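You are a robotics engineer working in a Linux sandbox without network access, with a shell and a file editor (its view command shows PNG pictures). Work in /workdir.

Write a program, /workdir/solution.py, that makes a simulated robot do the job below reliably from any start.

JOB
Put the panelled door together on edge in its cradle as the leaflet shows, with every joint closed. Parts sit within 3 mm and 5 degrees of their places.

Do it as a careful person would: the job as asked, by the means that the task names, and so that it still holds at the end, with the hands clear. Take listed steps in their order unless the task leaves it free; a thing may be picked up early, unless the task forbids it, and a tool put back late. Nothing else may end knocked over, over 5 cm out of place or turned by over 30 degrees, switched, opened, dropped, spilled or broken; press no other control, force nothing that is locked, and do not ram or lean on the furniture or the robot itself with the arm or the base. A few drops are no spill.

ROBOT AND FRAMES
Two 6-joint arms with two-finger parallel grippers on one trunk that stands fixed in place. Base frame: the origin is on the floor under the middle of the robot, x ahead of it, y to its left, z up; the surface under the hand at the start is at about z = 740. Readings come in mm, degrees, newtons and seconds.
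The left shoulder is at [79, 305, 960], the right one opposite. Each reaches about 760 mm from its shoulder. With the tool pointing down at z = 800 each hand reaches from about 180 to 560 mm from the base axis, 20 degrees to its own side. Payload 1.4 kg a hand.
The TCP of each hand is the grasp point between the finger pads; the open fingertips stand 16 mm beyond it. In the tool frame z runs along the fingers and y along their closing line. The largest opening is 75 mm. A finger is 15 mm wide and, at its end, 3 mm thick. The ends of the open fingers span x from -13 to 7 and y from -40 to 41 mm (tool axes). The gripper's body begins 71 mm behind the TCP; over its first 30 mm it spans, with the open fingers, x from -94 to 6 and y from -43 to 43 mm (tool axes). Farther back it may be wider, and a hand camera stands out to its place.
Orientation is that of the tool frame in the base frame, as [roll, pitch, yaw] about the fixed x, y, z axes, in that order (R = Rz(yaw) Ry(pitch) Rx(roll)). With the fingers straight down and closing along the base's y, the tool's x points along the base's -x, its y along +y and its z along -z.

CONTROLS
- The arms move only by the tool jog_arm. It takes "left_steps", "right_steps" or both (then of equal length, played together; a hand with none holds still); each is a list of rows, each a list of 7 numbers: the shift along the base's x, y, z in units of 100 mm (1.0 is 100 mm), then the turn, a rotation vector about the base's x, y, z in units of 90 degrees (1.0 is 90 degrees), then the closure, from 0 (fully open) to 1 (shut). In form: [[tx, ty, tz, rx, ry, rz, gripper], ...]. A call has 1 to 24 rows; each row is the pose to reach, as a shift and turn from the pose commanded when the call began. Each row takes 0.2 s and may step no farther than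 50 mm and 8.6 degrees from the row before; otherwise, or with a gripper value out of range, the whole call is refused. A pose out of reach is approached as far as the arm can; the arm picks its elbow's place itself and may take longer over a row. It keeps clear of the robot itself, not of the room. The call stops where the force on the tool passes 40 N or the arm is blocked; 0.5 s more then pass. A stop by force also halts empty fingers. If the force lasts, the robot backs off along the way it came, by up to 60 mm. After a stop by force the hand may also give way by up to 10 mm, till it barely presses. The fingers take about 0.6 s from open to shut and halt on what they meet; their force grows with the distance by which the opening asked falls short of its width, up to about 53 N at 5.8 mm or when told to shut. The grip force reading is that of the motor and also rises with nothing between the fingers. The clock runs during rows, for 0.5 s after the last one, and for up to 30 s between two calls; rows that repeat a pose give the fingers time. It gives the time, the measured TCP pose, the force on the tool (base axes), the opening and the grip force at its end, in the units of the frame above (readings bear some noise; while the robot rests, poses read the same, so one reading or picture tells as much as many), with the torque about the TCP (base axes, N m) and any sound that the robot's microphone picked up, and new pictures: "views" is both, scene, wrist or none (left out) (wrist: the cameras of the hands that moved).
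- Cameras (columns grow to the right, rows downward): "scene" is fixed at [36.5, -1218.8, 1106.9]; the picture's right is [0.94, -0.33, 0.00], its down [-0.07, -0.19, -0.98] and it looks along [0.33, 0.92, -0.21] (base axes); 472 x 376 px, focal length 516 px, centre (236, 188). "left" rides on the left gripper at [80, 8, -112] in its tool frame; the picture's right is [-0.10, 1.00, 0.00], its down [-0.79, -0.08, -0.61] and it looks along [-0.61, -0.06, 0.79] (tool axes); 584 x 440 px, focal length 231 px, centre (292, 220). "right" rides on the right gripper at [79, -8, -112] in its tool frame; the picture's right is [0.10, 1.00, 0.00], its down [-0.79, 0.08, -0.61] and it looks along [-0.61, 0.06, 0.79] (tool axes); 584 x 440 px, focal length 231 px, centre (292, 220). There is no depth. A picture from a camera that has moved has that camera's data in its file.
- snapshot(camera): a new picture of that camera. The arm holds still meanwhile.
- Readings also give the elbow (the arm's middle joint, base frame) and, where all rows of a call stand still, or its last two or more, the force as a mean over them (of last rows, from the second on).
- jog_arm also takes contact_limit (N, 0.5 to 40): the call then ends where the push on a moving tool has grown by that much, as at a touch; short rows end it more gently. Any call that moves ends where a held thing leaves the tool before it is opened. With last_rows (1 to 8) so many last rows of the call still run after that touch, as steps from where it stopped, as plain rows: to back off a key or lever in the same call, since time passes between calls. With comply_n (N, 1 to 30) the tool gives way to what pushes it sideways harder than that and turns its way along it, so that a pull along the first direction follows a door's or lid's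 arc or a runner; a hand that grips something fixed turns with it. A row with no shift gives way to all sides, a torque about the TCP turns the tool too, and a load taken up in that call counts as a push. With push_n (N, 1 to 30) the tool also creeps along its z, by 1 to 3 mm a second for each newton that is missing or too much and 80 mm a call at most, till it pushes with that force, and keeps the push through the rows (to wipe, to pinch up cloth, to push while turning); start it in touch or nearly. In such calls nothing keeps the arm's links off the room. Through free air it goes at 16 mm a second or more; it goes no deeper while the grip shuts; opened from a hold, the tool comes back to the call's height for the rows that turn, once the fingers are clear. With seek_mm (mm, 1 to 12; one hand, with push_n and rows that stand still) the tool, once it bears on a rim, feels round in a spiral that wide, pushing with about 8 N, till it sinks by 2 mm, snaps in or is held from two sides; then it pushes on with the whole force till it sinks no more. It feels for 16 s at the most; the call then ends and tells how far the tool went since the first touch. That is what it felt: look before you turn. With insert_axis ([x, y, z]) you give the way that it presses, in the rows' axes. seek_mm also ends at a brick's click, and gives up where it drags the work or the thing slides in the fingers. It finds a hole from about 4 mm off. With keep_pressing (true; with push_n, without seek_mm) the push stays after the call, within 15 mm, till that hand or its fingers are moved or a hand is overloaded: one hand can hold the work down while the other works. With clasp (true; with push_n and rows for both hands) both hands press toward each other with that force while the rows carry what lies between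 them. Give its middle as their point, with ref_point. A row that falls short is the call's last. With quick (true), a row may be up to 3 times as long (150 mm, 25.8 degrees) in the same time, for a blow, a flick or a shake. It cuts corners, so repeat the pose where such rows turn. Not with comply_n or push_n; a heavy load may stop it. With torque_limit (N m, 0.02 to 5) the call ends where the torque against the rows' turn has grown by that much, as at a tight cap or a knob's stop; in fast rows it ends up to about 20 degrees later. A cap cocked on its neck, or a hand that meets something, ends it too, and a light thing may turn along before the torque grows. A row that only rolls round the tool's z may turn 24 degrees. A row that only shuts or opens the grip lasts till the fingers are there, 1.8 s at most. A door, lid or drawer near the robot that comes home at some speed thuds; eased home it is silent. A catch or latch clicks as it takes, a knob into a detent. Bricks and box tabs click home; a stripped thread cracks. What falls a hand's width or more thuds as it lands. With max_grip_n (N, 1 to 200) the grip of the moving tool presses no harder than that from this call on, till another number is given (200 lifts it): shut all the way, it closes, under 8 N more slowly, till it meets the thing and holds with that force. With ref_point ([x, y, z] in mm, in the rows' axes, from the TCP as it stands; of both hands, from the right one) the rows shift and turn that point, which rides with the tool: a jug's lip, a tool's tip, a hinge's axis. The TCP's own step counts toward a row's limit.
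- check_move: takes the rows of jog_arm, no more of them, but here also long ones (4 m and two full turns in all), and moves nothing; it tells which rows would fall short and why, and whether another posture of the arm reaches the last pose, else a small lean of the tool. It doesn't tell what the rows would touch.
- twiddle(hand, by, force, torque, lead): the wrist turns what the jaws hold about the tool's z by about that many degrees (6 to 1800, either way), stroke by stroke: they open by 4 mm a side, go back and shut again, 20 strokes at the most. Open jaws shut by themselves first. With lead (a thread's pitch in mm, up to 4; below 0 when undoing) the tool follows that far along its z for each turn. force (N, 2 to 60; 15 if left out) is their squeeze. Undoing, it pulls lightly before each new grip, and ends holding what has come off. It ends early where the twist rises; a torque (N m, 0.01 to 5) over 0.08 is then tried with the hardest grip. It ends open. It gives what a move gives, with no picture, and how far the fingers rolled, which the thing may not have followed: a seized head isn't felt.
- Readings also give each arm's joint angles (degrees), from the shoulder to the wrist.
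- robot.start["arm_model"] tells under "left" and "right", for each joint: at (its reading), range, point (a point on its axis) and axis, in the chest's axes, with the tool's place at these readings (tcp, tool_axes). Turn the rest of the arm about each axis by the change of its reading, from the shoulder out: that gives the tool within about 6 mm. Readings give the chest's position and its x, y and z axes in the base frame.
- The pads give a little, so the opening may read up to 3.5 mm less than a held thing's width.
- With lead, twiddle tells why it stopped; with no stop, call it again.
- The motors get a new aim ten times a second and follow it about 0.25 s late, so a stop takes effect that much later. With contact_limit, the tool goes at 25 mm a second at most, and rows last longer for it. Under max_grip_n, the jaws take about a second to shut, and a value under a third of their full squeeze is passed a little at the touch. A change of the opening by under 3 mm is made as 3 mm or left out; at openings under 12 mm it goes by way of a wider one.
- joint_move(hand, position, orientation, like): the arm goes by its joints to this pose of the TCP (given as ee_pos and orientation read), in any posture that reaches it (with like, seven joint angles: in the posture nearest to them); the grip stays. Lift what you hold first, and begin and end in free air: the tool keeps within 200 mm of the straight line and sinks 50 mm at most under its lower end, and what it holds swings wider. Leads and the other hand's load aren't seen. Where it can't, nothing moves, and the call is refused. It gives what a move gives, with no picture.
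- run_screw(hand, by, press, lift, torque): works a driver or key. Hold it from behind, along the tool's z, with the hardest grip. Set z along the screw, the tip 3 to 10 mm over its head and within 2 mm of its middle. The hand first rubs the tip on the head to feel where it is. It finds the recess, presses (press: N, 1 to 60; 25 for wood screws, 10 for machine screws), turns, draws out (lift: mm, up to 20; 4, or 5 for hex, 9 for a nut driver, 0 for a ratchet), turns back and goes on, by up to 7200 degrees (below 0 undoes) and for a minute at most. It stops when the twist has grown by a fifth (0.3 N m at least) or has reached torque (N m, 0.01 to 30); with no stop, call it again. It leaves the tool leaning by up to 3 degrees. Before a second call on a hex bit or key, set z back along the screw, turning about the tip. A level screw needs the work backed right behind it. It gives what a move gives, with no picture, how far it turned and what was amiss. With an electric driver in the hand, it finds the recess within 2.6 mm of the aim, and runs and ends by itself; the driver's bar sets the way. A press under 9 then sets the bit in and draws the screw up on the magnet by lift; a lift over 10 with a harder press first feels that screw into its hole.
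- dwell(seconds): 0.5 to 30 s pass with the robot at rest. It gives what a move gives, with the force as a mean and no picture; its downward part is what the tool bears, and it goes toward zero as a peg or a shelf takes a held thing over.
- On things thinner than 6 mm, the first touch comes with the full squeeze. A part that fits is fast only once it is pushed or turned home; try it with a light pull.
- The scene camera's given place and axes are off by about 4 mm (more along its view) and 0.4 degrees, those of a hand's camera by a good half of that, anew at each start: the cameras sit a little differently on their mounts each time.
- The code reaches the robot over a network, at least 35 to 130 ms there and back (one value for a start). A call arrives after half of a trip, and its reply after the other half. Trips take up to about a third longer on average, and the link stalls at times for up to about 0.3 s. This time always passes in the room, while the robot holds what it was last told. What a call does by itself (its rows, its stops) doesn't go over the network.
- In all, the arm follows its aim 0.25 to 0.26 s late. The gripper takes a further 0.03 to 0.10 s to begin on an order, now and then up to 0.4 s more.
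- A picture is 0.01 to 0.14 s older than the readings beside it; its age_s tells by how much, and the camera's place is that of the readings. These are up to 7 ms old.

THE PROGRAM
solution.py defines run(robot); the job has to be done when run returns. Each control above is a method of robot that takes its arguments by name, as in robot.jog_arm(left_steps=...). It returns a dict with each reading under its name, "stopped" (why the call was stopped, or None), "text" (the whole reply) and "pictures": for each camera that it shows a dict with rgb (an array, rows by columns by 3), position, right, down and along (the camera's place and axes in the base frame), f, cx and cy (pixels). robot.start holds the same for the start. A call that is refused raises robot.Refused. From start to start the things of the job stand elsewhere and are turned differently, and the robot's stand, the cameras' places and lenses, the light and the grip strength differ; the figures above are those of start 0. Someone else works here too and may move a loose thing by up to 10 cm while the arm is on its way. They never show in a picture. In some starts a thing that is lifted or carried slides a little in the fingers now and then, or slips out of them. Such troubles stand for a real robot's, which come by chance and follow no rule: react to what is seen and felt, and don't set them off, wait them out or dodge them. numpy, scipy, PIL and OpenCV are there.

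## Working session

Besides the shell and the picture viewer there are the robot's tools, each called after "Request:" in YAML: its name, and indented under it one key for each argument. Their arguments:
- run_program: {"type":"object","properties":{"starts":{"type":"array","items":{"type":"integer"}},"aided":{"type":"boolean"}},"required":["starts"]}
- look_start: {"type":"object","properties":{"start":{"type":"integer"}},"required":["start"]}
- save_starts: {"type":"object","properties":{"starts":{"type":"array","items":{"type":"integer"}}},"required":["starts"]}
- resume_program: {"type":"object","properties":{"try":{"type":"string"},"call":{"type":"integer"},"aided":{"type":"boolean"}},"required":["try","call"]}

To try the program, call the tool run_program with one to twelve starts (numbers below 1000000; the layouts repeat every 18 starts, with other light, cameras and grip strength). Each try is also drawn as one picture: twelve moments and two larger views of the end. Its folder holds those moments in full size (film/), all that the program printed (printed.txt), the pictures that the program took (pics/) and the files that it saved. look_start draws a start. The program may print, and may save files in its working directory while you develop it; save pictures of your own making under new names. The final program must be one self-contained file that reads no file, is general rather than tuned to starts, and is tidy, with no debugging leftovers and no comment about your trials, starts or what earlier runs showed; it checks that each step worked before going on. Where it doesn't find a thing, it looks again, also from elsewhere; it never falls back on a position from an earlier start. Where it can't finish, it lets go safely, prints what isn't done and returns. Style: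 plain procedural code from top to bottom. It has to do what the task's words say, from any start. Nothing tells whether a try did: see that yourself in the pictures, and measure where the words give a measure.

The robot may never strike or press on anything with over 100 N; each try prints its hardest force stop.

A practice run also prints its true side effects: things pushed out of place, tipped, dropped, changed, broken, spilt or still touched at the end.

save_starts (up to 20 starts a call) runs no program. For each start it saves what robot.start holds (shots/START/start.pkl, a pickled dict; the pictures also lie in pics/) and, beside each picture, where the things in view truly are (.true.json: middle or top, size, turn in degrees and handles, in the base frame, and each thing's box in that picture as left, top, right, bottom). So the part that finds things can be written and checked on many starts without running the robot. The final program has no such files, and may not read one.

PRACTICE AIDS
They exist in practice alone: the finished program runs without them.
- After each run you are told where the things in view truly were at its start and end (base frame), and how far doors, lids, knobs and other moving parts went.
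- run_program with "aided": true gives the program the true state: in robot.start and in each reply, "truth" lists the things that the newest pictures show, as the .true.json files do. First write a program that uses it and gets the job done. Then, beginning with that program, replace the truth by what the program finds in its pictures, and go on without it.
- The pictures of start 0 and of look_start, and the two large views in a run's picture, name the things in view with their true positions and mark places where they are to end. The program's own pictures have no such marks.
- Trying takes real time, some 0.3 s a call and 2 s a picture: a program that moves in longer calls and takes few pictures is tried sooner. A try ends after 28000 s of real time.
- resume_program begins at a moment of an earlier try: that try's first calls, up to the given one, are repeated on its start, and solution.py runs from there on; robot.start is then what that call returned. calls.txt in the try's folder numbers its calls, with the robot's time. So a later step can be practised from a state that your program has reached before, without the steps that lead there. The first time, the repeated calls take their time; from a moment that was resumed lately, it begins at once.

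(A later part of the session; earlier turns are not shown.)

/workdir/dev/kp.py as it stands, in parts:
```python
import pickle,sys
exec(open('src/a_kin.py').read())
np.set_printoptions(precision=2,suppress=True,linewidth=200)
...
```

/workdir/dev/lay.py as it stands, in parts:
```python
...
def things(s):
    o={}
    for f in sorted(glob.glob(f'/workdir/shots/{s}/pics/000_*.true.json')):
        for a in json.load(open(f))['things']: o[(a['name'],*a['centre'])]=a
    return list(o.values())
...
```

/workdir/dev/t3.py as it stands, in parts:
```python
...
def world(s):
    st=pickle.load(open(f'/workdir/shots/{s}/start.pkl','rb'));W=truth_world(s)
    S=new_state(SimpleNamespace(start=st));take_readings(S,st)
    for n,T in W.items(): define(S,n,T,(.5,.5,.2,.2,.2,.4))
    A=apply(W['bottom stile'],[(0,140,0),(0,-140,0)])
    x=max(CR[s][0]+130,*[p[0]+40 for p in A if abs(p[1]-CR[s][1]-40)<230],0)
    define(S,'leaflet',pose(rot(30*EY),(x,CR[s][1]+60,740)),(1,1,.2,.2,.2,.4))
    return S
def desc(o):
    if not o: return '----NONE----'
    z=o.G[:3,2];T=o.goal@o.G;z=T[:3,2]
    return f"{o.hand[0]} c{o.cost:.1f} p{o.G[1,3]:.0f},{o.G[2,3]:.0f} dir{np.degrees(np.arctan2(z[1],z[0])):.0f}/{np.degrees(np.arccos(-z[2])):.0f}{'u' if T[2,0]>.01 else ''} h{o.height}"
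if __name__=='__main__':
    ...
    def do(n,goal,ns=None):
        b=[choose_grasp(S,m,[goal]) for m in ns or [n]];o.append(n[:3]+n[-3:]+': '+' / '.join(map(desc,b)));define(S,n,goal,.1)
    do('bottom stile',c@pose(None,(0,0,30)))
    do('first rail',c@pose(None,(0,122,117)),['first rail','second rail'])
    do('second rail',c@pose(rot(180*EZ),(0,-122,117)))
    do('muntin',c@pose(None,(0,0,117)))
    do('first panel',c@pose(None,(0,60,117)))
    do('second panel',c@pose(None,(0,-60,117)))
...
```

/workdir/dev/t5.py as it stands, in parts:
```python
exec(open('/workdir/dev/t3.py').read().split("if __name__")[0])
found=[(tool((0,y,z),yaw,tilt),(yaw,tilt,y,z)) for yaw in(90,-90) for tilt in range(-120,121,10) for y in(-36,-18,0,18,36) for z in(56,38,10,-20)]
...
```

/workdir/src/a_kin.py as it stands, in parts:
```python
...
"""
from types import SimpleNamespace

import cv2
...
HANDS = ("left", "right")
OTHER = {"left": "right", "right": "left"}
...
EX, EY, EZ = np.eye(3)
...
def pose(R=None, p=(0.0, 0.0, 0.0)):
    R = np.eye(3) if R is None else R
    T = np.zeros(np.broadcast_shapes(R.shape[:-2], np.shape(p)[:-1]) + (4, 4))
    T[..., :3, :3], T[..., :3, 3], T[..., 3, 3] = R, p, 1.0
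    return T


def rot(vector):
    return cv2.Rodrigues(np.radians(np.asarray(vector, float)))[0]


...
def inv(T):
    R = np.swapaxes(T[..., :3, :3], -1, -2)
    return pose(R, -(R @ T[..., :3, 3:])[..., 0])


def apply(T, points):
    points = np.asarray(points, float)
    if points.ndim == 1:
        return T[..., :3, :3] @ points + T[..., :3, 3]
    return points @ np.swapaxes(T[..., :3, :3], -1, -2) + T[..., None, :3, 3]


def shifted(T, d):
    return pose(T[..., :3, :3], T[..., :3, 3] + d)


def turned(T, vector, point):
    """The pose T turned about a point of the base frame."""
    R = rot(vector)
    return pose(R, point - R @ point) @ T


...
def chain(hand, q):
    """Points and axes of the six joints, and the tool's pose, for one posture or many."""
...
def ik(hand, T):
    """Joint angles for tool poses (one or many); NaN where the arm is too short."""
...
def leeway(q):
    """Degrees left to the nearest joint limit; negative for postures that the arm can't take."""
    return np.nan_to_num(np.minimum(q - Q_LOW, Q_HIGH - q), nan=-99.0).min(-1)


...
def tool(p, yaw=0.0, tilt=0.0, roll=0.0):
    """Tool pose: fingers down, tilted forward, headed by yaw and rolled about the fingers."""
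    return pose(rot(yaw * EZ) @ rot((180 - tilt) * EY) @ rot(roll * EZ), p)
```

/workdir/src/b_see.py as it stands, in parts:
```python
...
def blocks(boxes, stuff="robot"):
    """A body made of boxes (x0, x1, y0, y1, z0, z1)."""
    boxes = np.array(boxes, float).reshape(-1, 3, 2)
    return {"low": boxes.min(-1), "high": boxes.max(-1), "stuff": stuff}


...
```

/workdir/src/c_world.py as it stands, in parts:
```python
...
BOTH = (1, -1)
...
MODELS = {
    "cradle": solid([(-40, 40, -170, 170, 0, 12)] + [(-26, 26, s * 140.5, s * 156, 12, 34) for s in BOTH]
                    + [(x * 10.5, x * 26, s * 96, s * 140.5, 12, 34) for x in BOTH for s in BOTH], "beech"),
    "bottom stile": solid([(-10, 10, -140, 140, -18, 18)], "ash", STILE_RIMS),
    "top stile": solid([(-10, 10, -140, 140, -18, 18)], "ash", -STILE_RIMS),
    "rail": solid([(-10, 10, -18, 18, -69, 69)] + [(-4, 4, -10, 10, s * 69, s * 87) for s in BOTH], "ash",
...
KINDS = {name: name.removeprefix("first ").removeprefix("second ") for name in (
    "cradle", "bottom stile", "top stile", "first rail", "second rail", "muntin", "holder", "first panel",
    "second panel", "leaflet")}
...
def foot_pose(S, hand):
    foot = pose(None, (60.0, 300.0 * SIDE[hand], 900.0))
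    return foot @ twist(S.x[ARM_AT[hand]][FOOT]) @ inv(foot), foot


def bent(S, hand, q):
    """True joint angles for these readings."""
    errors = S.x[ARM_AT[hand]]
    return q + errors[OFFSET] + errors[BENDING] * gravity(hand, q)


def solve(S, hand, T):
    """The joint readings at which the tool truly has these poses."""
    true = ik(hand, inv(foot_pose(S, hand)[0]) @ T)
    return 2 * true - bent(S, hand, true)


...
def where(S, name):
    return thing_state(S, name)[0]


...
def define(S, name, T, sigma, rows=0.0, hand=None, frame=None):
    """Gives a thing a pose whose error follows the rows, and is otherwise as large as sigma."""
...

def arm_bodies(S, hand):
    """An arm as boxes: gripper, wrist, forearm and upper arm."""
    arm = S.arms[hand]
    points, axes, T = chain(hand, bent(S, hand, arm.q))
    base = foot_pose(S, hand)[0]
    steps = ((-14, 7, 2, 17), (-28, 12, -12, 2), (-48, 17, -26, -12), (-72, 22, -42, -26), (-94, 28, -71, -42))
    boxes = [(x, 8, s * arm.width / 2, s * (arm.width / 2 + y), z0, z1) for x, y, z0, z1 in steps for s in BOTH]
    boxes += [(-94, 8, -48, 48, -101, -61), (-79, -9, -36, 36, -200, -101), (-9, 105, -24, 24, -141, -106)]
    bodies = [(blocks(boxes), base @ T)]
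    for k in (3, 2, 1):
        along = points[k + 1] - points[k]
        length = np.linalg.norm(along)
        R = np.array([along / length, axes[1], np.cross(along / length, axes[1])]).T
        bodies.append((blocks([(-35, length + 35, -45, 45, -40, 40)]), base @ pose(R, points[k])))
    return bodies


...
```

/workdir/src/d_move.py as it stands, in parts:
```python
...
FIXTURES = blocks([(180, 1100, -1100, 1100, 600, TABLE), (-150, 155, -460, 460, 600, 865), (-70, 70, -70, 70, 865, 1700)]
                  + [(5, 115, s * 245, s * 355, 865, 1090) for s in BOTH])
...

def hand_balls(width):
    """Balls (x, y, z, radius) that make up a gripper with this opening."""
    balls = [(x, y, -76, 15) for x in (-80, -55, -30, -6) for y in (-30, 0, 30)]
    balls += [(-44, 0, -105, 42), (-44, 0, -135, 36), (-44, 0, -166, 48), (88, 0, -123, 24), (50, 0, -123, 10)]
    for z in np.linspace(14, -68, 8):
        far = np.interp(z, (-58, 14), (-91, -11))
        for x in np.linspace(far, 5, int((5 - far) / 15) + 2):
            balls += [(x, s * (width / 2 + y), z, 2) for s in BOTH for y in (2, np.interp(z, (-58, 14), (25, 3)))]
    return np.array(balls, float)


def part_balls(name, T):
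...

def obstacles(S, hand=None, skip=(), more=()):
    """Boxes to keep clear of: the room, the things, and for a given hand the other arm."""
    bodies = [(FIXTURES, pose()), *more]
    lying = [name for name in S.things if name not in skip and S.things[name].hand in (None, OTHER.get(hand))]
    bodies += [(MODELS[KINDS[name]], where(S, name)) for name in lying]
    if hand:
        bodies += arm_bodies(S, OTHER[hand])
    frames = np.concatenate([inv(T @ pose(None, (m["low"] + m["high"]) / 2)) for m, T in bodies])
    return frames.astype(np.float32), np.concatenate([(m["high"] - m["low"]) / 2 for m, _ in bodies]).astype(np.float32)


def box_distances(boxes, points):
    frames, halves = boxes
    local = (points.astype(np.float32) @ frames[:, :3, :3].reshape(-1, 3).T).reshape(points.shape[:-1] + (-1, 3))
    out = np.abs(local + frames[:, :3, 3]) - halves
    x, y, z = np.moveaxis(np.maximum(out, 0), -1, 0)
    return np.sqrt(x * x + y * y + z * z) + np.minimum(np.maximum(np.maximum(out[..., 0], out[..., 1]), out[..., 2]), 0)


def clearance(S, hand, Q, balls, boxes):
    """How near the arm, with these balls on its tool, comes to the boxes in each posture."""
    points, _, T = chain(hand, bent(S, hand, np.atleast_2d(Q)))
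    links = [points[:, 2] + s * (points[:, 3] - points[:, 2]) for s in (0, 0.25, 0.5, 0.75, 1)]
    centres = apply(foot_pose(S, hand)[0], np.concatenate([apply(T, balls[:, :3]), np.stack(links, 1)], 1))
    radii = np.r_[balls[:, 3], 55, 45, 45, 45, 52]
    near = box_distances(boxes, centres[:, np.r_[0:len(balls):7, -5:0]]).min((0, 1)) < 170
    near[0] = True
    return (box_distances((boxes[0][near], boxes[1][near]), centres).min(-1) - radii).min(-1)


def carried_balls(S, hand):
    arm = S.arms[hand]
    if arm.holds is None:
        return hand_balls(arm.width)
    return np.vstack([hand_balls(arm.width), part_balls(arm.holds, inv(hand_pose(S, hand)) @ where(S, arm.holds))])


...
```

```bash
cd /workdir; python3 - <<'E'
s=open('src/a_kin.py').read()
s=s.replace("from types import SimpleNamespace\n","from functools import cache\nfrom itertools import islice\nfrom types import SimpleNamespace\n")
open('src/a_kin.py','w').write(s)
s=open('src/c_world.py').read()
a=s.index('def arm_bodies');b=s.index('    for k in (3, 2, 1):')
s=s[:a]+'''def gripper_body(width):
    steps = ((-14, 7, 2, 17), (-28, 12, -12, 2), (-48, 17, -26, -12), (-72, 22, -42, -26), (-94, 28, -71, -42))
    boxes = [(x, 8, s * width / 2, s * (width / 2 + y), z0, z1) for x, y, z0, z1 in steps for s in BOTH]
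    return blocks(boxes + [(-94, 8, -48, 48, -101, -61), (-79, -9, -36, 36, -200, -101), (-9, 105, -24, 24, -141, -106)])


def arm_bodies(S, hand, q=None):
    """An arm as boxes: gripper, wrist, forearm and upper arm."""
    points, axes, T = chain(hand, bent(S, hand, S.arms[hand].q if q is None else q))
    base = foot_pose(S, hand)[0]
    bodies = [(gripper_body(S.arms[hand].width), base @ T)]
'''+s[b:]
open('src/c_world.py','w').write(s)
s=open('src/d_move.py').read()
a=s.index('def obstacles');b=s.index('def box_distances')
s=s[:a]+'''def as_boxes(bodies):
    frames = np.concatenate([inv(T @ pose(None, (m["low"] + m["high"]) / 2)) for m, T in bodies])
    return frames.astype(np.float32), np.concatenate([(m["high"] - m["low"]) / 2 for m, _ in bodies]).astype(np.float32)


def obstacles(S, hand=None, skip=None):
    """Boxes to keep clear of: the room, the things, and for a given hand the other arm."""
    names = [name for name in S.things if name != skip and S.things[name].hand in (None, OTHER.get(hand))]
    bodies = [(FIXTURES, pose())] + [(MODELS[KINDS[name]], where(S, name)) for name in names]
    return as_boxes(bodies + (arm_bodies(S, OTHER[hand]) if hand else []))


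'''+s[b:]
s=s.replace('''def clearance(S''','''def gap(balls, T, boxes):
    return (box_distances(boxes, apply(T, balls[:, :3])).min(-1) - balls[:, 3]).min(-1)


def clearance(S''')
s=s.replace("def hand_balls","@cache\ndef hand_balls")
s=s.replace('''    if arm.holds is None:
        return hand_balls(arm.width)
    return np.vstack([hand_balls(arm.width), part''','''    if arm.holds is None:
        return hand_balls(round(arm.width))
    return np.vstack([hand_balls(round(arm.width)), part''')
open('src/d_move.py','w').write(s)
E
cat > src/f_grasp.py <<'E'


# ---------------------------------------------------------------- choosing grasps

FLIPS = [pose(rot(180 * axis)) for axis in (0 * EZ, EZ, EY, EX)]
SAME_LOOK = {"bottom stile": FLIPS[:2], "top stile": FLIPS[:2], "rail": FLIPS[::2], "muntin": FLIPS, "panel": FLIPS}
GRIP_WIDTH = {"bottom stile": 20, "top stile": 20, "rail": 36, "muntin": 32, "panel": 11}
DEPTH = {"bottom stile": 22, "top stile": 18, "rail": 18, "muntin": 18, "panel": 144}
HANDOVER_COST = 3.0


def backed(T, distance):
    return T @ pose(None, (0, 0, -distance))


@cache
def grasp_list(kind):
    """Tool poses in a part's frame, and how little each is liked."""
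    if kind == "panel":
        found = [(tool((0, y, z), yaw, tilt), abs(y) / 40 + (54 - z) / 30 + abs(tilt - 20) / 80)
                 for yaw in (90, -90) for tilt in range(-90, 101, 10) for y in range(-32, 33, 16) for z in (54, 38, 15)]
    elif kind in ("rail", "muntin"):
        found = [(pose(rot(yaw * EZ)) @ tool((7 - np.dot((11, 16), rot(tilt * EZ)[:2, 0]), 0, z), 0, tilt),
                  abs(z + 15) / 30 + abs(tilt - 68) / 20)
                 for yaw in (0, 180) for tilt in range(45, 101, 5) for z in range(-45, 46, 15)]
    else:
        found = [(tool((0, y, z), yaw, tilt), abs(y) / 25 + abs(tilt) / 25 + z / 20)
                 for yaw in (90, -90) for tilt in range(-30, 81, 5) for y in range(-108, 109, 18) for z in (3, 10)]
    G, dislike = np.array([G for G, _ in found]), np.array([cost for _, cost in found])
    fits = gap(hand_balls(GRIP_WIDTH[kind] + 12), G, as_boxes([(MODELS[kind], pose())])) > 3
    return G[fits], dislike[fits]


def awkward(S, hand, T):
    """A cost for each run of tool poses that grows near the joints' limits; infinite beyond them."""
    room = leeway(solve(S, hand, T)).min(-1)
    return np.where(room > 2, np.maximum(18 - room, 0) ** 2 / 50, np.inf)


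def pick_poses(T):
    return np.stack([T, backed(T, 22), backed(T, 45), shifted(T, 30 * EZ)], -3)


def takings(S, name, hand, T, boxes):
    """The cost of each grasp under each flip of a part at T, and a test of whether the hand has room for it."""
    kind = KINDS[name]
    G, dislike = grasp_list(kind)
    poses = pick_poses(T @ np.array(SAME_LOOK[kind])[:, None] @ G)

    @cache
    def has_room(flip, k):
        Q = solve(S, hand, poses[flip, k, :3])
        return np.all(clearance(S, hand, Q, hand_balls(GRIP_WIDTH[kind] + 18), boxes) > (0.5, 3, 6))

    return awkward(S, hand, poses), has_room


def puttings(S, name, hand, goal):
    """The cost of each grasp at the goal, and how far over its seat each has to let go (None: no room at all)."""
    kind = KINDS[name]
    G, dislike = grasp_list(kind)
    boxes, balls = obstacles(S, skip=name), hand_balls(GRIP_WIDTH[kind] + 10)

    @cache
    def height(k):
        for up in ((0, 12, 24, 36, 48, 60, 72) if kind == "panel" else (0,)):
            Q = solve(S, hand, shifted(goal @ G[k], np.linspace(up, DEPTH[kind], 5)[:, None] * EZ))
            if leeway(Q).min() > 2 and clearance(S, hand, Q, balls, boxes).min() > 5:
                return up
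        return None

    poses = np.stack([shifted(goal @ G, up * EZ) for up in (DEPTH[kind] / 3, DEPTH[kind] + 10)], 1)
    return dislike + awkward(S, hand, poses), height


def cheapest(cost, test, count):
    """Indices of the lowest costs that pass the test."""
    order = (np.unravel_index(k, cost.shape) for k in np.argsort(cost, None)[:min(500, np.isfinite(cost).sum())])
    return list(islice((index for index in order if test(*index)), count))


def plan_direct(S, name, hand, goal):
    """The best grasp that takes a part straight to its goal."""
    kind = KINDS[name]
    G = grasp_list(kind)[0]
    take_cost, has_room = takings(S, name, hand, where(S, name), obstacles(S))
    put_cost, height = puttings(S, name, hand, goal)
    return [SimpleNamespace(cost=take_cost[flip, k] + put_cost[k] + height(k) / 25, taker=hand, putter=hand, goal=goal,
                            take=SAME_LOOK[kind][flip] @ G[k], flip=SAME_LOOK[kind][flip], put=G[k], height=height(k))
            for flip, k in cheapest(take_cost + put_cost, lambda flip, k: height(k) is not None and has_room(flip, k), 12)]


@cache
def meeting_places():
    turns = Rot.random(260, random_state=0).as_matrix()
    return np.concatenate([pose(turns, (x, y, z)) for x, y, z in ((300, 0, 1000), (380, 0, 1040), (340, -90, 1010), (340, 90, 1010),
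                                                                 (300, 0, 1130), (430, 0, 1130))])


def plan_handover(S, name, taker, goal, held=None):
    """The best grasps and place to pass a part from the hand that takes it to the other, which puts it in."""
    kind, putter, places = KINDS[name], OTHER[taker], meeting_places()
    G, dislike = grasp_list(kind)
    flips = SAME_LOOK[kind]
    if held is None:
        take_cost, has_room = takings(S, name, taker, where(S, name), obstacles(S))
        take_cost = take_cost + dislike / 4
        takes = [(take_cost[flip, k], flips[flip] @ G[k]) for flip, k in cheapest(take_cost, has_room, 40)[::2]]
    else:
        takes = [(0.0, held)]
    put_cost, height = puttings(S, name, putter, goal)
    puts = sorted((put_cost[k] + height(k) / 25, k) for k, in cheapest(put_cost, lambda k: height(k) is not None, 40))[:12]
    puts = [(cost, flip, k) for cost, k in puts for flip in flips]
    if not takes or not puts:
        return []

    def strained(hand, T):
        room = np.minimum(leeway(ik(hand, places @ T)), leeway(ik(hand, places @ backed(T, 60))))
        return np.where(room > 9, np.maximum(35 - room, 0) ** 2 / 250, np.inf)

    giving = np.array([cost + strained(taker, T) for cost, T in takes])
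    getting = np.array([cost + strained(putter, flip @ G[k]) for cost, flip, k in puts])
    balls, body = hand_balls(GRIP_WIDTH[kind] + 18), gripper_body(GRIP_WIDTH[kind] + 18)
    second = pick_poses(np.array([flip @ G[k] for _, flip, k in puts]))[:, :3]
    apart = np.array([gap(balls, second, as_boxes([(body, T)])).min(-1) for _, T in takes])
    cost = giving[:, None] + getting + np.where(apart > 8, np.maximum(25 - apart, 0) / 15, np.inf)[..., None]
    boxes = obstacles(S, skip=name)

    def has_space(i, j, place):
        first, (_, flip, k) = places[place] @ takes[i][1], puts[j]
        Q = solve(S, taker, np.array([first, backed(first, 60)]))
        R = solve(S, putter, np.array([backed(places[place] @ flip @ G[k], d) for d in (0, 60)]))
        if min(leeway(Q).min(), leeway(R).min()) < 4:
            return False
        return (clearance(S, taker, Q, np.vstack([balls, part_balls(name, inv(takes[i][1]))]), boxes).min() > 30
                and clearance(S, putter, R, balls, boxes).min() > 30
                and clearance(S, putter, R, balls, as_boxes(arm_bodies(S, taker, Q[0])[1:])).min() > 30
                and clearance(S, taker, Q, balls, as_boxes(arm_bodies(S, putter, R[0])[1:])).min() > 30)

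    return [SimpleNamespace(cost=cost[i, j, place] + HANDOVER_COST, taker=taker, putter=putter, goal=goal, take=takes[i][1],
                            flip=puts[j][1], put=G[puts[j][2]], height=height(puts[j][2]), place=places[place])
            for i, j, place in cheapest(cost, has_space, 1)]


def plan_part(S, name, goal):
    plans = [plan for hand in HANDS for plan in plan_direct(S, name, hand, goal)]
    if min((plan.cost for plan in plans), default=np.inf) > HANDOVER_COST + 1:
        plans += [plan for hand in HANDS for plan in plan_handover(S, name, hand, goal)]
    return min(plans, key=lambda plan: plan.cost, default=None)
E
python3 - <<'E'
s=open('/workdir/dev/t3.py').read()
s=s.replace("z=o.G[:3,2];T=o.goal@o.G","T=o.goal@o.put").replace("{o.hand[0]} c","{o.taker[0]}{o.putter[0] if o.putter!=o.taker else ''} c").replace("o.G[","o.put[").replace("choose_grasp(S,m,[goal])","plan_part(S,m,goal)").replace(",['first rail','second rail']","")
s=s.replace("    do('first panel'","""    if s in TURN:
        p=where(S,'holder')[:3,3]
        for n in('first panel','second panel','holder'): define(S,n,shifted(turned(where(S,n),TURN[s][0]*EZ,p),-TURN[s][1]*EX),.1)
    do('first panel'""").replace("def desc","TURN={9:(-16,0),10:(16,0),11:(20,0),14:(-22,30),3:(-8,0)}\ndef desc")
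open('/workdir/dev/t3.py','w').write(s)
E
timeout 570 python3 dev/t3.py
```

```text
0 (470, -30) 0.8s botile: l c2.3 p0,10 dir-90/40 h0 | firail: r c0.1 p0,-15 dir0/70 h0 | secail: rl c6.6 p-0,-30 dir-0/75 h0 | muntin: r c0.1 p0,-15 dir0/70 h0 | firnel: r c1.4 p16,54 dir90/60 h12 | secnel: r c1.0 p0,54 dir90/60 h12 | topile: l c1.8 p0,3 dir-90/35 h0
1 (370, 70) 1.0s botile: l c0.1 p0,3 dir-90/0 h0 | firail: r c0.1 p0,-15 dir0/70 h0 | secail: ----NONE---- | muntin: r c0.1 p0,-15 dir0/70 h0 | firnel: r c2.6 p32,54 dir90/50 h36 | secnel: r c0.3 p0,54 dir90/40 h0 | topile: l c0.8 p0,3 dir-90/15 h0
2 (470, 70) 1.5s botile: l c0.1 p0,3 dir-90/0 h0 | firail: r c0.1 p0,-15 dir0/70 h0 | secail: rl c5.7 p-0,-30 dir-0/75 h0 | muntin: r c0.2 p0,-15 dir0/70 h0 | firnel: rl c6.1 p-16,54 dir-90/60 h12 | secnel: r c1.4 p0,54 dir90/60 h12 | topile: l c1.5 p0,3 dir-90/35 h0
3 (470, -30) 0.7s botile: l c1.8 p0,10 dir-90/30 h0 | firail: r c0.4 p0,-15 dir0/75 h0 | secail: rl c6.9 p-0,-30 dir-0/75 h0 | muntin: r c0.5 p0,-15 dir0/75 h0 | firnel: r c1.4 p16,54 dir90/60 h12 | secnel: r c1.6 p0,54 dir90/70 h24 | topile: l c1.8 p0,3 dir-90/35 h0
4 (420, 170) 1.1s botile: l c0.1 p0,3 dir-90/0 h0 | firail: l c4.9 p0,-30 dir0/70 h0 | secail: ----NONE---- | muntin: r c0.1 p0,-15 dir0/70 h0 | firnel: r c6.6 p0,54 dir90/90 h48 | secnel: r c0.9 p0,54 dir90/50 h0 | topile: l c0.9 p0,3 dir-90/10u h0
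5 (470, 170) 1.1s botile: l c2.1 p0,10 dir-90/40 h0 | firail: l c4.3 p0,-45 dir0/70 h0 | secail: ----NONE---- | muntin: r c0.2 p0,-15 dir0/70 h0 | firnel: r c6.1 p0,54 dir90/90 h48 | secnel: r c1.4 p-16,54 dir90/60 h12 | topile: l c2.0 p0,3 dir-90/35 h0
6 (470, 120) 1.1s botile: l c1.3 p0,10 dir-90/20 h0 | firail: r c0.6 p0,-15 dir0/80 h0 | secail: rl c6.2 p-0,-15 dir-0/75 h0 | muntin: r c0.3 p0,-15 dir0/75 h0 | firnel: lr c7.4 p0,54 dir90/90 h48 | secnel: r c1.9 p0,54 dir90/70 h24 | topile: l c1.6 p0,3 dir-90/35 h0
7 (520, 170) 1.8s botile: l c0.1 p0,3 dir-90/0 h0 | firail: ----NONE---- | secail: ----NONE---- | muntin: r c0.6 p0,-15 dir0/80 h0 | firnel: ----NONE---- | secnel: lr c7.9 p0,54 dir90/90 h48 | topile: l c7.3 p18,3 dir-90/50 h0
8 (520, 170) 1.1s botile: l c0.1 p0,3 dir-90/0 h0 | firail: ----NONE---- | secail: ----NONE---- | muntin: r c0.4 p0,-15 dir0/75 h0 | firnel: r c4.7 p0,38 dir90/90 h72 | secnel: r c2.1 p-16,54 dir90/80 h24 | topile: l c7.3 p18,3 dir-90/50 h0
9 (420, -30) 0.6s botile: l c0.5 p0,3 dir-90/0 h0 | firail: r c0.1 p0,-15 dir0/70 h0 | secail: ----NONE---- | muntin: r c0.1 p0,-15 dir0/70 h0 | firnel: r c0.8 p16,54 dir90/50 h0 | secnel: r c0.5 p0,54 dir90/50 h0 | topile: l c1.3 p0,3 dir-90/30 h0
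10 (470, 20) 2.1s botile: l c0.7 p0,10 dir-90/5 h0 | firail: r c0.3 p0,-15 dir0/75 h0 | secail: rl c7.4 p-0,-30 dir-0/75 h0 | muntin: r c0.1 p0,-15 dir0/70 h0 | firnel: rl c4.3 p0,54 dir-90/60 h12 | secnel: ----NONE---- | topile: l c1.5 p0,3 dir-90/35 h0
11 (520, -30) 1.6s botile: r c1.3 p0,10 dir90/20 h0 | firail: r c0.1 p0,-15 dir0/70 h0 | secail: ----NONE---- | muntin: r c0.4 p0,-15 dir0/75 h0 | firnel: rl c5.9 p0,54 dir-90/80 h36 | secnel: r c1.6 p0,54 dir90/70 h24 | topile: l c2.9 p18,3 dir-90/50 h0
12 (470, 20) 0.7s botile: l c0.7 p0,10 dir-90/5 h0 | firail: r c0.1 p0,-15 dir0/70 h0 | secail: rl c8.4 p-0,-15 dir-0/75 h0 | muntin: r c0.1 p0,-15 dir0/70 h0 | firnel: r c1.4 p16,54 dir90/60 h12 | secnel: r c1.4 p-16,54 dir90/60 h12 | topile: l c1.5 p0,3 dir-90/35 h0
13 (370, -30) 2.0s botile: l c0.1 p0,3 dir-90/0 h0 | firail: r c0.1 p0,-15 dir0/70 h0 | secail: rl c5.2 p-0,-30 dir-0/75 h0 | muntin: r c0.1 p0,-15 dir0/70 h0 | firnel: rl c3.4 p0,54 dir-90/40 h0 | secnel: r c0.4 p0,54 dir90/50 h0 | topile: l c1.0 p0,3 dir-90/20 h0
14 (470, 70) 1.6s botile: l c0.1 p0,3 dir-90/0 h0 | firail: r c0.1 p0,-15 dir0/70 h0 | secail: rl c6.6 p-0,-30 dir-0/75 h0 | muntin: r c0.1 p0,-15 dir0/70 h0 | firnel: r c4.4 p0,54 dir90/90 h48 | secnel: r c1.6 p0,54 dir90/70 h24 | topile: l c1.5 p0,3 dir-90/35 h0
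15 (420, 120) 0.9s botile: l c0.1 p0,3 dir-90/0 h0 | firail: r c0.3 p0,-15 dir0/75 h0 | secail: ----NONE---- | muntin: r c0.3 p0,-15 dir0/75 h0 | firnel: r c3.7 p0,54 dir90/60 h72 | secnel: r c0.4 p0,54 dir90/50 h0 | topile: l c1.1 p0,3 dir-90/20 h0
16 (420, 120) 2.2s botile: l c0.1 p0,3 dir-90/0 h0 | firail: r c0.3 p0,-15 dir0/75 h0 | secail: ----NONE---- | muntin: r c0.1 p0,-15 dir0/70 h0 | firnel: l c4.4 p-32,54 dir-90/60 h36 | secnel: lr c5.2 p0,54 dir90/50 h0 | topile: l c1.1 p0,3 dir-90/20 h0
17 (370, 120) 1.3s botile: l c0.1 p0,3 dir-90/0 h0 | firail: r c0.1 p0,-15 dir0/70 h0 | secail: rl c5.5 p-0,-30 dir-0/75 h0 | muntin: r c0.3 p0,-15 dir0/75 h0 | firnel: r c1.4 p16,54 dir90/60 h12 | secnel: ----NONE---- | topile: l c0.8 p0,3 dir-90/15 h0
```

```bash
cd /workdir; cat > dev/t6.py <<'E'
exec(open('/workdir/dev/t3.py').read().split("if __name__")[0])
oc=cheapest
def cheapest(cost,test,count):
    n=[0]
    def t(*a): n[0]+=1;return test(*a)
    r=oc(cost,t,count);print('   cheapest',cost.shape,'finite',np.isfinite(cost).sum(),'tested',n[0],'got',len(r), cost.min().round(1));return r
for s,n,g in((1,'second rail',pose(rot(180*EZ),(0,-122,117))),(7,'first rail',pose(None,(0,122,117))),(17,'second panel',pose(None,(0,-60,117))),(7,'first panel',pose(None,(0,60,117)))):
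    S=world(s);c=where(S,'cradle');define(S,'bottom stile',c@pose(None,(0,0,30)),.1)
    if 'panel' in n:
        for m,T in(('first rail',(0,122,117)),('second rail',(0,-122,117)),('muntin',(0,0,117))): define(S,m,c@pose(None,T),.1)
        if n[0]=='s': define(S,'first panel',c@pose(None,(0,60,117)),.1)
    print(s,n);print(desc(plan_part(S,n,c@g)))
E
timeout 570 python3 dev/t6.py
```

```text
1 second rail
   cheapest (2, 156) finite 0 tested 0 got 0 inf
   cheapest (2, 156) finite 0 tested 0 got 0 inf
   cheapest (2, 156) finite 0 tested 0 got 0 inf
   cheapest (156,) finite 54 tested 42 got 40 0.1
   cheapest (2, 156) finite 67 tested 54 got 40 0.0
   cheapest (156,) finite 62 tested 46 got 40 0.1
   cheapest (20, 24, 1560) finite 3 tested 3 got 0 3.2
----NONE----
7 first rail
   cheapest (2, 156) finite 0 tested 0 got 0 inf
   cheapest (2, 156) finite 0 tested 0 got 0 inf
   cheapest (2, 156) finite 45 tested 45 got 38 0.5
   cheapest (156,) finite 0 tested 0 got 0 inf
   cheapest (2, 156) finite 24 tested 24 got 17 0.3
   cheapest (156,) finite 52 tested 40 got 40 0.1
   cheapest (9, 24, 1560) finite 0 tested 0 got 0 inf
----NONE----
17 second panel
   cheapest (4, 358) finite 22 tested 22 got 0 0.8
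   cheapest (4, 358) finite 0 tested 0 got 0 inf
   cheapest (4, 358) finite 86 tested 86 got 0 0.2
   cheapest (358,) finite 56 tested 40 got 40 0.2
   cheapest (4, 358) finite 0 tested 0 got 0 inf
   cheapest (358,) finite 104 tested 67 got 40 0.3
----NONE----
7 first panel
   cheapest (4, 358) finite 0 tested 0 got 0 inf
   cheapest (4, 358) finite 0 tested 0 got 0 inf
   cheapest (4, 358) finite 114 tested 114 got 0 0.2
   cheapest (358,) finite 20 tested 20 got 4 1.0
   cheapest (4, 358) finite 0 tested 0 got 0 inf
   cheapest (358,) finite 0 tested 0 got 0 inf
----NONE----
```

```bash
cd /workdir; cat > dev/t6.py <<'E'
exec(open('/workdir/dev/t3.py').read().split("if __name__")[0])
rng=np.random.default_rng(0);N=300000
pl=pose(Rot.random(N,random_state=0).as_matrix(),rng.uniform((200,-200,850),(600,200,1300),(N,3)))
def g(t,z,yaw=0): return pose(rot(yaw*EZ))@tool((7-np.dot((11,16),rot(t*EZ)[:2,0]),0,z),0,t)
for name,G1,G2 in(('flip same-end',g(70,-15),g(70,30,180)),('flip other-end (same side)',g(70,30),FLIPS[3]@g(70,30)),('noflip',g(70,-15),FLIPS[2]@g(70,-30)),('noflip 90/55',g(90,-15),FLIPS[2]@g(55,-30)),('flip 55/55',g(55,30),g(55,-15,180))):
    r=np.min([leeway(ik('right',pl@G1)),leeway(ik('left',pl@G2)),leeway(ik('right',pl@backed(G1,60))),leeway(ik('left',pl@backed(G2,60)))],0)
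    b=hand_balls(54);print(name,'apart',gap(b,G2,as_boxes([(gripper_body(54),G1)])).round(1),[(r>k).sum() for k in(5,10,20,30)])
    for k in np.argsort(-r)[:4]: print('   ',r[k].round(),pl[k,:3,3].round(),'len',pl[k,:3,2],'clos',pl[k,:3,1],ik('right',pl[k]@G1).round(),ik('left',pl[k]@G2).round())
for dz in(25,30,35,40,45,60): print(dz,gap(b,g(70,-15+dz,180),as_boxes([(gripper_body(54),g(70,-15))])).round(1),gap(b,FLIPS[2]@g(70,15-dz),as_boxes([(gripper_body(54),g(70,-15))])).round(1),gap(b,FLIPS[2]@g(70,dz-15),as_boxes([(gripper_body(54),g(70,15))])).round(1))
E
timeout 570 python3 dev/t6.py
```

```text
flip same-end apart 0.0 [np.int64(1850), np.int64(1281), np.int64(408), np.int64(52)]
    44.0 [ 326.   25. 1197.] len [-0.92 -0.04  0.4 ] clos [-0.4  -0.01 -0.92] [ 41. -19. 115.   2.  57. -73.] [ 42. -32. 118.  13.  63. -72.]
    42.0 [ 293.   67. 1239.] len [-0.85 -0.15  0.5 ] clos [-0.49 -0.13 -0.86] [ 47. -11.  95.  21.  55. -70.] [ 47. -38. 108.  29.  75. -63.]
    40.0 [ 256.  -99. 1248.] len [-0.79  0.16  0.59] clos [-0.57  0.16 -0.81] [ 34. -43. 110.  34.  64. -60.] [ 61. -10.  83.  32.  65. -63.]
    39.0 [ 272.   32. 1223.] len [-0.85  0.    0.52] clos [-0.52 -0.12 -0.85] [ 50. -20. 101.  26.  66. -69.] [ 51. -40. 116.  19.  72. -60.]
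flip other-end (same side) apart -34.7 [np.int64(1411), np.int64(846), np.int64(222), np.int64(21)]
    39.0 [ 478.   91. 1290.] len [ 0.26 -0.96  0.1 ] clos [-0.39 -0.    0.92] [ 36.  10.  93. -31.  87.  77.] [ 27. -13. 123. -45. 111.  79.]
    36.0 [ 408.  160. 1278.] len [ 0.26 -0.96 -0.06] clos [-0.27 -0.13  0.95] [ 51.   9.  99. -36. 106.  82.] [ 17. -37. 130. -18. 100.  78.]
    35.0 [ 446.   91. 1298.] len [ 0.32 -0.92  0.22] clos [-0.32  0.11  0.94] [ 37.   5.  88. -13.  84.  74.] [ 35. -19. 125. -39. 125.  83.]
    34.0 [ 478.  107. 1259.] len [ 0.25 -0.96  0.12] clos [-0.32  0.04  0.95] [ 38.  11.  95. -30.  91.  77.] [ 24. -15. 129. -44. 109.  84.]
noflip apart -2.7 [np.int64(150), np.int64(39), np.int64(4), np.int64(0)]
    22.0 [ 274.   11. 1228.] len [-0.93 -0.37 -0.  ] clos [-0.1   0.25 -0.96] [ 37. -21. 136. -49.  38. -65.] [ 30. -15.  98.  33.  34.  73.]
    21.0 [ 221.  -64. 1262.] len [-1.   -0.05 -0.07] clos [ 0.05  0.27 -0.96] [ 43. -53. 140. -16.  61. -79.] [44.  0. 74. 47. 32. 64.]
    20.0 [ 201.  -41. 1193.] len [-0.96 -0.26  0.01] clos [-0.01 -0.03 -1.  ] [ 42. -50. 137.   5.  47. -92.] [ 46. -23. 131. -21.  42.  92.]
    20.0 [ 242.   25. 1187.] len [-0.86 -0.43  0.26] clos [-0.39  0.24 -0.89] [ 44. -24. 145. -53.  46. -52.] [ 31. -24. 114.  29.  34.  89.]
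noflip 90/55 apart -4.0 [np.int64(1031), np.int64(624), np.int64(104), np.int64(5)]
    35.0 [ 299.    8. 1297.] len [ 0.93 -0.36  0.02] clos [0.04 0.15 0.99] [ 34. -15.  89.  26.  55.  83.] [ 37. -23. 113. -10.  52. -79.]
    34.0 [ 276.  -26. 1291.] len [ 0.9  -0.43  0.01] clos [0.11 0.25 0.96] [ 33. -20.  86.  43.  60.  80.] [ 45. -21. 118. -24.  56. -72.]
    32.0 [ 375.  -35. 1276.] len [ 0.92 -0.4  -0.05] clos [0.14 0.19 0.97] [19. -5. 81. 33. 43. 79.] [ 35.  -4. 105. -23.  48. -71.]
    32.0 [ 393.  -20. 1226.] len [ 0.89 -0.45 -0.08] clos [0.22 0.26 0.94] [22. -3. 86. 32. 50. 78.] [ 30.   0. 116. -46.  42. -60.]
flip 55/55 apart -4.0 [np.int64(3593), np.int64(2751), np.int64(1285), np.int64(389)]
    50.0 [ 370.  -44. 1064.] len [-0.65  0.03  0.76] clos [-0.75  0.12 -0.65] [ 36. -23. 125.  13.  68. -55.] [ 41.  -1. 111.  12.  64. -63.]
    47.0 [ 323.  -19. 1085.] len [-0.76  0.16  0.63] clos [-0.62  0.11 -0.77] [ 58. -27. 126.  14.  97. -54.] [ 42. -16. 126.   3.  61. -68.]
    47.0 [ 260.   24. 1092.] len [-0.62  0.12  0.78] clos [-0.76  0.18 -0.63] [ 72. -22. 116.  23. 106. -36.] [ 43. -28. 124.  26.  59. -64.]
    46.0 [ 282.    6. 1090.] len [-0.63 -0.04  0.78] clos [-0.77 -0.11 -0.63] [ 53. -24. 115.  29.  73. -55.] [ 53. -26. 128.  13.  83. -47.]
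25 -3.0 -4.4 0.4
30 -0.4 -4.7 5.3
35 -1.3 -0.0 10.2
40 0.7 -1.1 15.2
45 0.0 -2.7 20.2
60 5.1 3.5 35.2
```

```bash
cd /workdir; python3 - <<'E'
s=open('src/c_world.py').read()
s=s.replace('''    steps = ((-14, 7, 2, 17), (-28, 12, -12, 2), (-48, 17, -26, -12), (-72, 22, -42, -26), (-94, 28, -71, -42))
''','''    steps = ((-13, 6, 9, 16), (-19, 9, 1, 9), (-27, 12, -8, 1), (-38, 15, -18, -8), (-52, 18, -29, -18),
             (-72, 22, -42, -29), (-94, 28, -71, -42))
''')
s=s.replace("boxes = [(x, 8, s * width","boxes = [(x, 7, s * width")
open('src/c_world.py','w').write(s)
s=open('src/f_grasp.py').read()
a=s.index('@cache\ndef meeting_places');b=s.index('def plan_part')
s=s[:a]+'''@cache
def meeting_places():
    points = np.random.default_rng(0).uniform((230, -120, 950), (470, 120, 1270), (5000, 3))
    return pose(Rot.random(len(points), random_state=0).as_matrix(), points)


def plan_handover(S, name, taker, goal, held=None):
    """The best grasps and place to pass a part from the hand that takes it to the other, which puts it in."""
    kind, putter, places = KINDS[name], OTHER[taker], meeting_places()
    G, dislike = grasp_list(kind)
    flips = SAME_LOOK[kind]
    takes = [(0.0, held)]
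    if held is None:
        take_cost, has_room = takings(S, name, taker, where(S, name), obstacles(S))
        takes = [(take_cost[flip, k] + dislike[k] / 4, flips[flip] @ G[k]) for flip, k in cheapest(take_cost, has_room, 120)]
        takes = takes[::len(takes) // 45 + 1]
    put_cost, height = puttings(S, name, putter, goal)
    puts = sorted((put_cost[k] + height(k) / 25, k) for k, in cheapest(put_cost, lambda k: height(k) is not None, 60))
    puts = [(cost, flip, k) for cost, k in puts[:100 // len(flips)] for flip in flips]
    if not takes or not puts:
        return []

    def strained(hand, T):
        room = np.minimum(leeway(ik(hand, places @ T)), leeway(ik(hand, places @ backed(T, 60))))
        return np.where(room > 9, np.maximum(32 - room, 0) ** 2 / 250, np.inf)

    second = np.array([flip @ G[k] for _, flip, k in puts])
    giving = np.array([cost + strained(taker, T) + (places[:, 2, 3] - 950) / 300 for cost, T in takes])
    getting = np.array([put[0] + strained(putter, T) for put, T in zip(puts, second)])
    balls, body = hand_balls(GRIP_WIDTH[kind] + 18), gripper_body(GRIP_WIDTH[kind] + 18)
    apart = np.array([gap(balls, second, as_boxes([(body, T)])) for _, T in takes])
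    place = np.array([(costs + getting).argmin(1) for costs in giving])
    cost = np.take_along_axis(giving, place, 1) + getting[np.arange(len(puts)), place]
    cost += np.where(apart > 6, np.maximum(22 - apart, 0) / 8, np.inf)
    boxes = obstacles(S, skip=name)

    def has_space(i, j):
        Q, R = (solve(S, hand, np.array([backed(places[place[i, j]] @ T, d) for d in (0, 30, 60)]))
                for hand, T in ((taker, takes[i][1]), (putter, second[j])))
        return (min(leeway(Q).min(), leeway(R).min()) > 5
                and clearance(S, taker, Q, np.vstack([balls, part_balls(name, inv(takes[i][1]))]), boxes).min() > 30
                and clearance(S, putter, R, balls, boxes).min() > 30
                and clearance(S, putter, R, balls, as_boxes(arm_bodies(S, taker, Q[0])[1:])).min() > 30
                and clearance(S, taker, Q, balls, as_boxes(arm_bodies(S, putter, R[0])[1:])).min() > 30)

    return [SimpleNamespace(cost=cost[i, j] + HANDOVER_COST, taker=taker, putter=putter, goal=goal, take=takes[i][1],
                            flip=puts[j][1], put=G[puts[j][2]], height=height(puts[j][2]), place=places[place[i, j]])
            for i, j in cheapest(cost, has_space, 1)]


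'''+s[b:]
s=s.replace("for z in range(-45, 46, 15)]","for z in range(-45, 58, 14)]")
open('src/f_grasp.py','w').write(s)
s=open('/workdir/dev/t3.py').read()
s=s.replace("x=max(CR[s][0]+130,","x=max(CR[s][0]+280,").replace("h{o.height}\"","h{o.height}\"+(f' z{o.place[2,3]:.0f}' if o.putter!=o.taker else '')")
open('/workdir/dev/t3.py','w').write(s)
E
timeout 570 python3 dev/t3.py
```

```text
0 (470, -30) 1.6s botile: l c2.3 p0,10 dir-90/40 h0 | firail: r c0.2 p0,-17 dir0/70 h0 | secail: rl c5.0 p-0,-31 dir-0/75 h0 z1096 | muntin: r c0.2 p0,-17 dir0/70 h0 | firnel: r c1.4 p16,54 dir90/60 h12 | secnel: r c1.0 p0,54 dir90/60 h12 | topile: l c1.8 p0,3 dir-90/35 h0
1 (370, 70) 1.9s botile: l c0.1 p0,3 dir-90/0 h0 | firail: r c0.2 p0,-17 dir0/70 h0 | secail: rl c5.7 p-0,25 dir-0/70 h0 z1198 | muntin: r c0.2 p0,-17 dir0/70 h0 | firnel: r c2.6 p32,54 dir90/50 h36 | secnel: r c0.3 p0,54 dir90/40 h0 | topile: l c0.8 p0,3 dir-90/15 h0
2 (470, 70) 2.9s botile: l c0.1 p0,3 dir-90/0 h0 | firail: r c0.2 p0,-17 dir0/70 h0 | secail: rl c5.8 p-0,25 dir-0/65 h0 z1119 | muntin: r c0.2 p0,-17 dir0/70 h0 | firnel: rl c6.0 p0,54 dir-90/70 h24 z1171 | secnel: r c1.4 p0,54 dir90/60 h12 | topile: l c1.5 p0,3 dir-90/35 h0
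3 (470, -30) 1.7s botile: l c1.8 p0,10 dir-90/30 h0 | firail: r c0.4 p0,-17 dir0/75 h0 | secail: rl c5.7 p-0,25 dir-0/70 h0 z1198 | muntin: r c0.5 p0,-17 dir0/75 h0 | firnel: r c1.4 p16,54 dir90/60 h12 | secnel: r c1.6 p0,54 dir90/70 h24 | topile: l c1.8 p0,3 dir-90/35 h0
4 (420, 170) 2.1s botile: l c0.1 p0,3 dir-90/0 h0 | firail: l c4.8 p0,-31 dir0/70 h0 | secail: rl c5.8 p-0,25 dir-0/65 h0 z1119 | muntin: r c0.2 p0,-17 dir0/70 h0 | firnel: r c6.6 p0,54 dir90/90 h48 | secnel: r c0.9 p0,54 dir90/50 h0 | topile: l c0.9 p0,3 dir-90/10u h0
5 (470, 170) 2.8s botile: l c2.1 p0,10 dir-90/40 h0 | firail: l c4.3 p0,-45 dir0/70 h0 | secail: rl c5.7 p-0,25 dir-0/70 h0 z1198 | muntin: r c0.3 p0,-17 dir0/70 h0 | firnel: r c6.1 p0,54 dir90/90 h48 | secnel: r c1.4 p-16,54 dir90/60 h12 | topile: l c2.0 p0,3 dir-90/35 h0
6 (470, 120) 1.9s botile: l c1.3 p0,10 dir-90/20 h0 | firail: r c0.7 p0,-17 dir0/80 h0 | secail: rl c5.2 p-0,-31 dir-0/75 h0 z1096 | muntin: r c0.4 p0,-17 dir0/75 h0 | firnel: lr c8.4 p0,54 dir90/90 h48 z1112 | secnel: r c1.9 p0,54 dir90/70 h24 | topile: l c1.6 p0,3 dir-90/35 h0
7 (520, 170) 4.0s botile: l c0.1 p0,3 dir-90/0 h0 | firail: rl c6.0 p0,11 dir0/60 h0 z1230 | secail: rl c5.7 p-0,25 dir-0/70 h0 z1198 | muntin: r c0.7 p0,-17 dir0/80 h0 | firnel: ----NONE---- | secnel: lr c6.1 p-32,54 dir90/70 h24 z1017 | topile: l c7.3 p18,3 dir-90/50 h0
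8 (520, 170) 2.9s botile: l c0.1 p0,3 dir-90/0 h0 | firail: rl c7.6 p0,53 dir0/65 h0 z1230 | secail: rl c5.7 p-0,25 dir-0/70 h0 z1198 | muntin: r c0.5 p0,-17 dir0/75 h0 | firnel: r c4.7 p0,38 dir90/90 h72 | secnel: r c2.1 p-16,54 dir90/80 h24 | topile: l c7.3 p18,3 dir-90/50 h0
9 (420, -30) 1.4s botile: l c0.5 p0,3 dir-90/0 h0 | firail: r c0.2 p0,-17 dir0/70 h0 | secail: rl c5.6 p-0,-31 dir-0/75 h0 z1096 | muntin: r c0.2 p0,-17 dir0/70 h0 | firnel: r c0.8 p16,54 dir90/50 h0 | secnel: r c0.5 p0,54 dir90/50 h0 | topile: l c1.3 p0,3 dir-90/30 h0
10 (470, 20) 4.1s botile: l c0.7 p0,10 dir-90/5 h0 | firail: r c0.4 p0,-17 dir0/75 h0 | secail: rl c5.7 p-0,25 dir-0/70 h0 z1198 | muntin: r c0.2 p0,-17 dir0/70 h0 | firnel: rl c5.3 p-16,54 dir-90/60 h12 z1022 | secnel: ----NONE---- | topile: l c1.5 p0,3 dir-90/35 h0
11 (520, -30) 3.1s botile: r c1.3 p0,10 dir90/20 h0 | firail: r c0.2 p0,-17 dir0/70 h0 | secail: rl c5.7 p-0,25 dir-0/70 h0 z1198 | muntin: r c0.4 p0,-17 dir0/75 h0 | firnel: rl c5.7 p0,54 dir-90/70 h24 z1169 | secnel: r c1.6 p0,54 dir90/70 h24 | topile: l c2.9 p18,3 dir-90/50 h0
12 (470, 20) 1.5s botile: l c0.7 p0,10 dir-90/5 h0 | firail: r c0.2 p0,-17 dir0/70 h0 | secail: rl c5.7 p-0,25 dir-0/70 h0 z1198 | muntin: r c0.2 p0,-17 dir0/70 h0 | firnel: r c1.4 p16,54 dir90/60 h12 | secnel: r c1.4 p-16,54 dir90/60 h12 | topile: l c1.5 p0,3 dir-90/35 h0
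13 (370, -30) 3.7s botile: l c0.1 p0,3 dir-90/0 h0 | firail: r c0.2 p0,-17 dir0/70 h0 | secail: rl c5.0 p-0,-31 dir-0/75 h0 z1096 | muntin: r c0.2 p0,-17 dir0/70 h0 | firnel: rl c4.0 p0,54 dir-90/50 h0 z1091 | secnel: r c0.4 p0,54 dir90/50 h0 | topile: l c1.0 p0,3 dir-90/20 h0
14 (470, 70) 3.1s botile: l c0.1 p0,3 dir-90/0 h0 | firail: r c0.2 p0,-17 dir0/70 h0 | secail: rl c5.7 p-0,25 dir-0/70 h0 z1198 | muntin: r c0.2 p0,-17 dir0/70 h0 | firnel: r c4.4 p0,54 dir90/90 h48 | secnel: r c1.6 p0,54 dir90/70 h24 | topile: l c1.5 p0,3 dir-90/35 h0
15 (420, 120) 1.4s botile: l c0.1 p0,3 dir-90/0 h0 | firail: r c0.4 p0,-17 dir0/75 h0 | secail: rl c5.6 p-0,-31 dir-0/75 h0 z1096 | muntin: r c0.4 p0,-17 dir0/75 h0 | firnel: r c3.7 p0,54 dir90/60 h72 | secnel: r c0.4 p0,54 dir90/50 h0 | topile: l c1.1 p0,3 dir-90/20 h0
16 (420, 120) 3.8s botile: l c0.1 p0,3 dir-90/0 h0 | firail: r c0.4 p0,-17 dir0/75 h0 | secail: rl c5.7 p-0,25 dir-0/70 h0 z1198 | muntin: r c0.2 p0,-17 dir0/70 h0 | firnel: l c4.4 p-32,54 dir-90/60 h36 | secnel: lr c4.7 p0,54 dir90/50 h0 z1159 | topile: l c1.1 p0,3 dir-90/20 h0
17 (370, 120) 2.9s botile: l c0.1 p0,3 dir-90/0 h0 | firail: r c0.2 p0,-17 dir0/70 h0 | secail: rl c5.6 p-0,-31 dir-0/75 h0 z1096 | muntin: r c0.4 p0,-17 dir0/75 h0 | firnel: r c1.4 p16,54 dir90/60 h12 | secnel: lr c4.2 p0,54 dir90/40 h0 z1136 | topile: l c0.8 p0,3 dir-90/15 h0
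```

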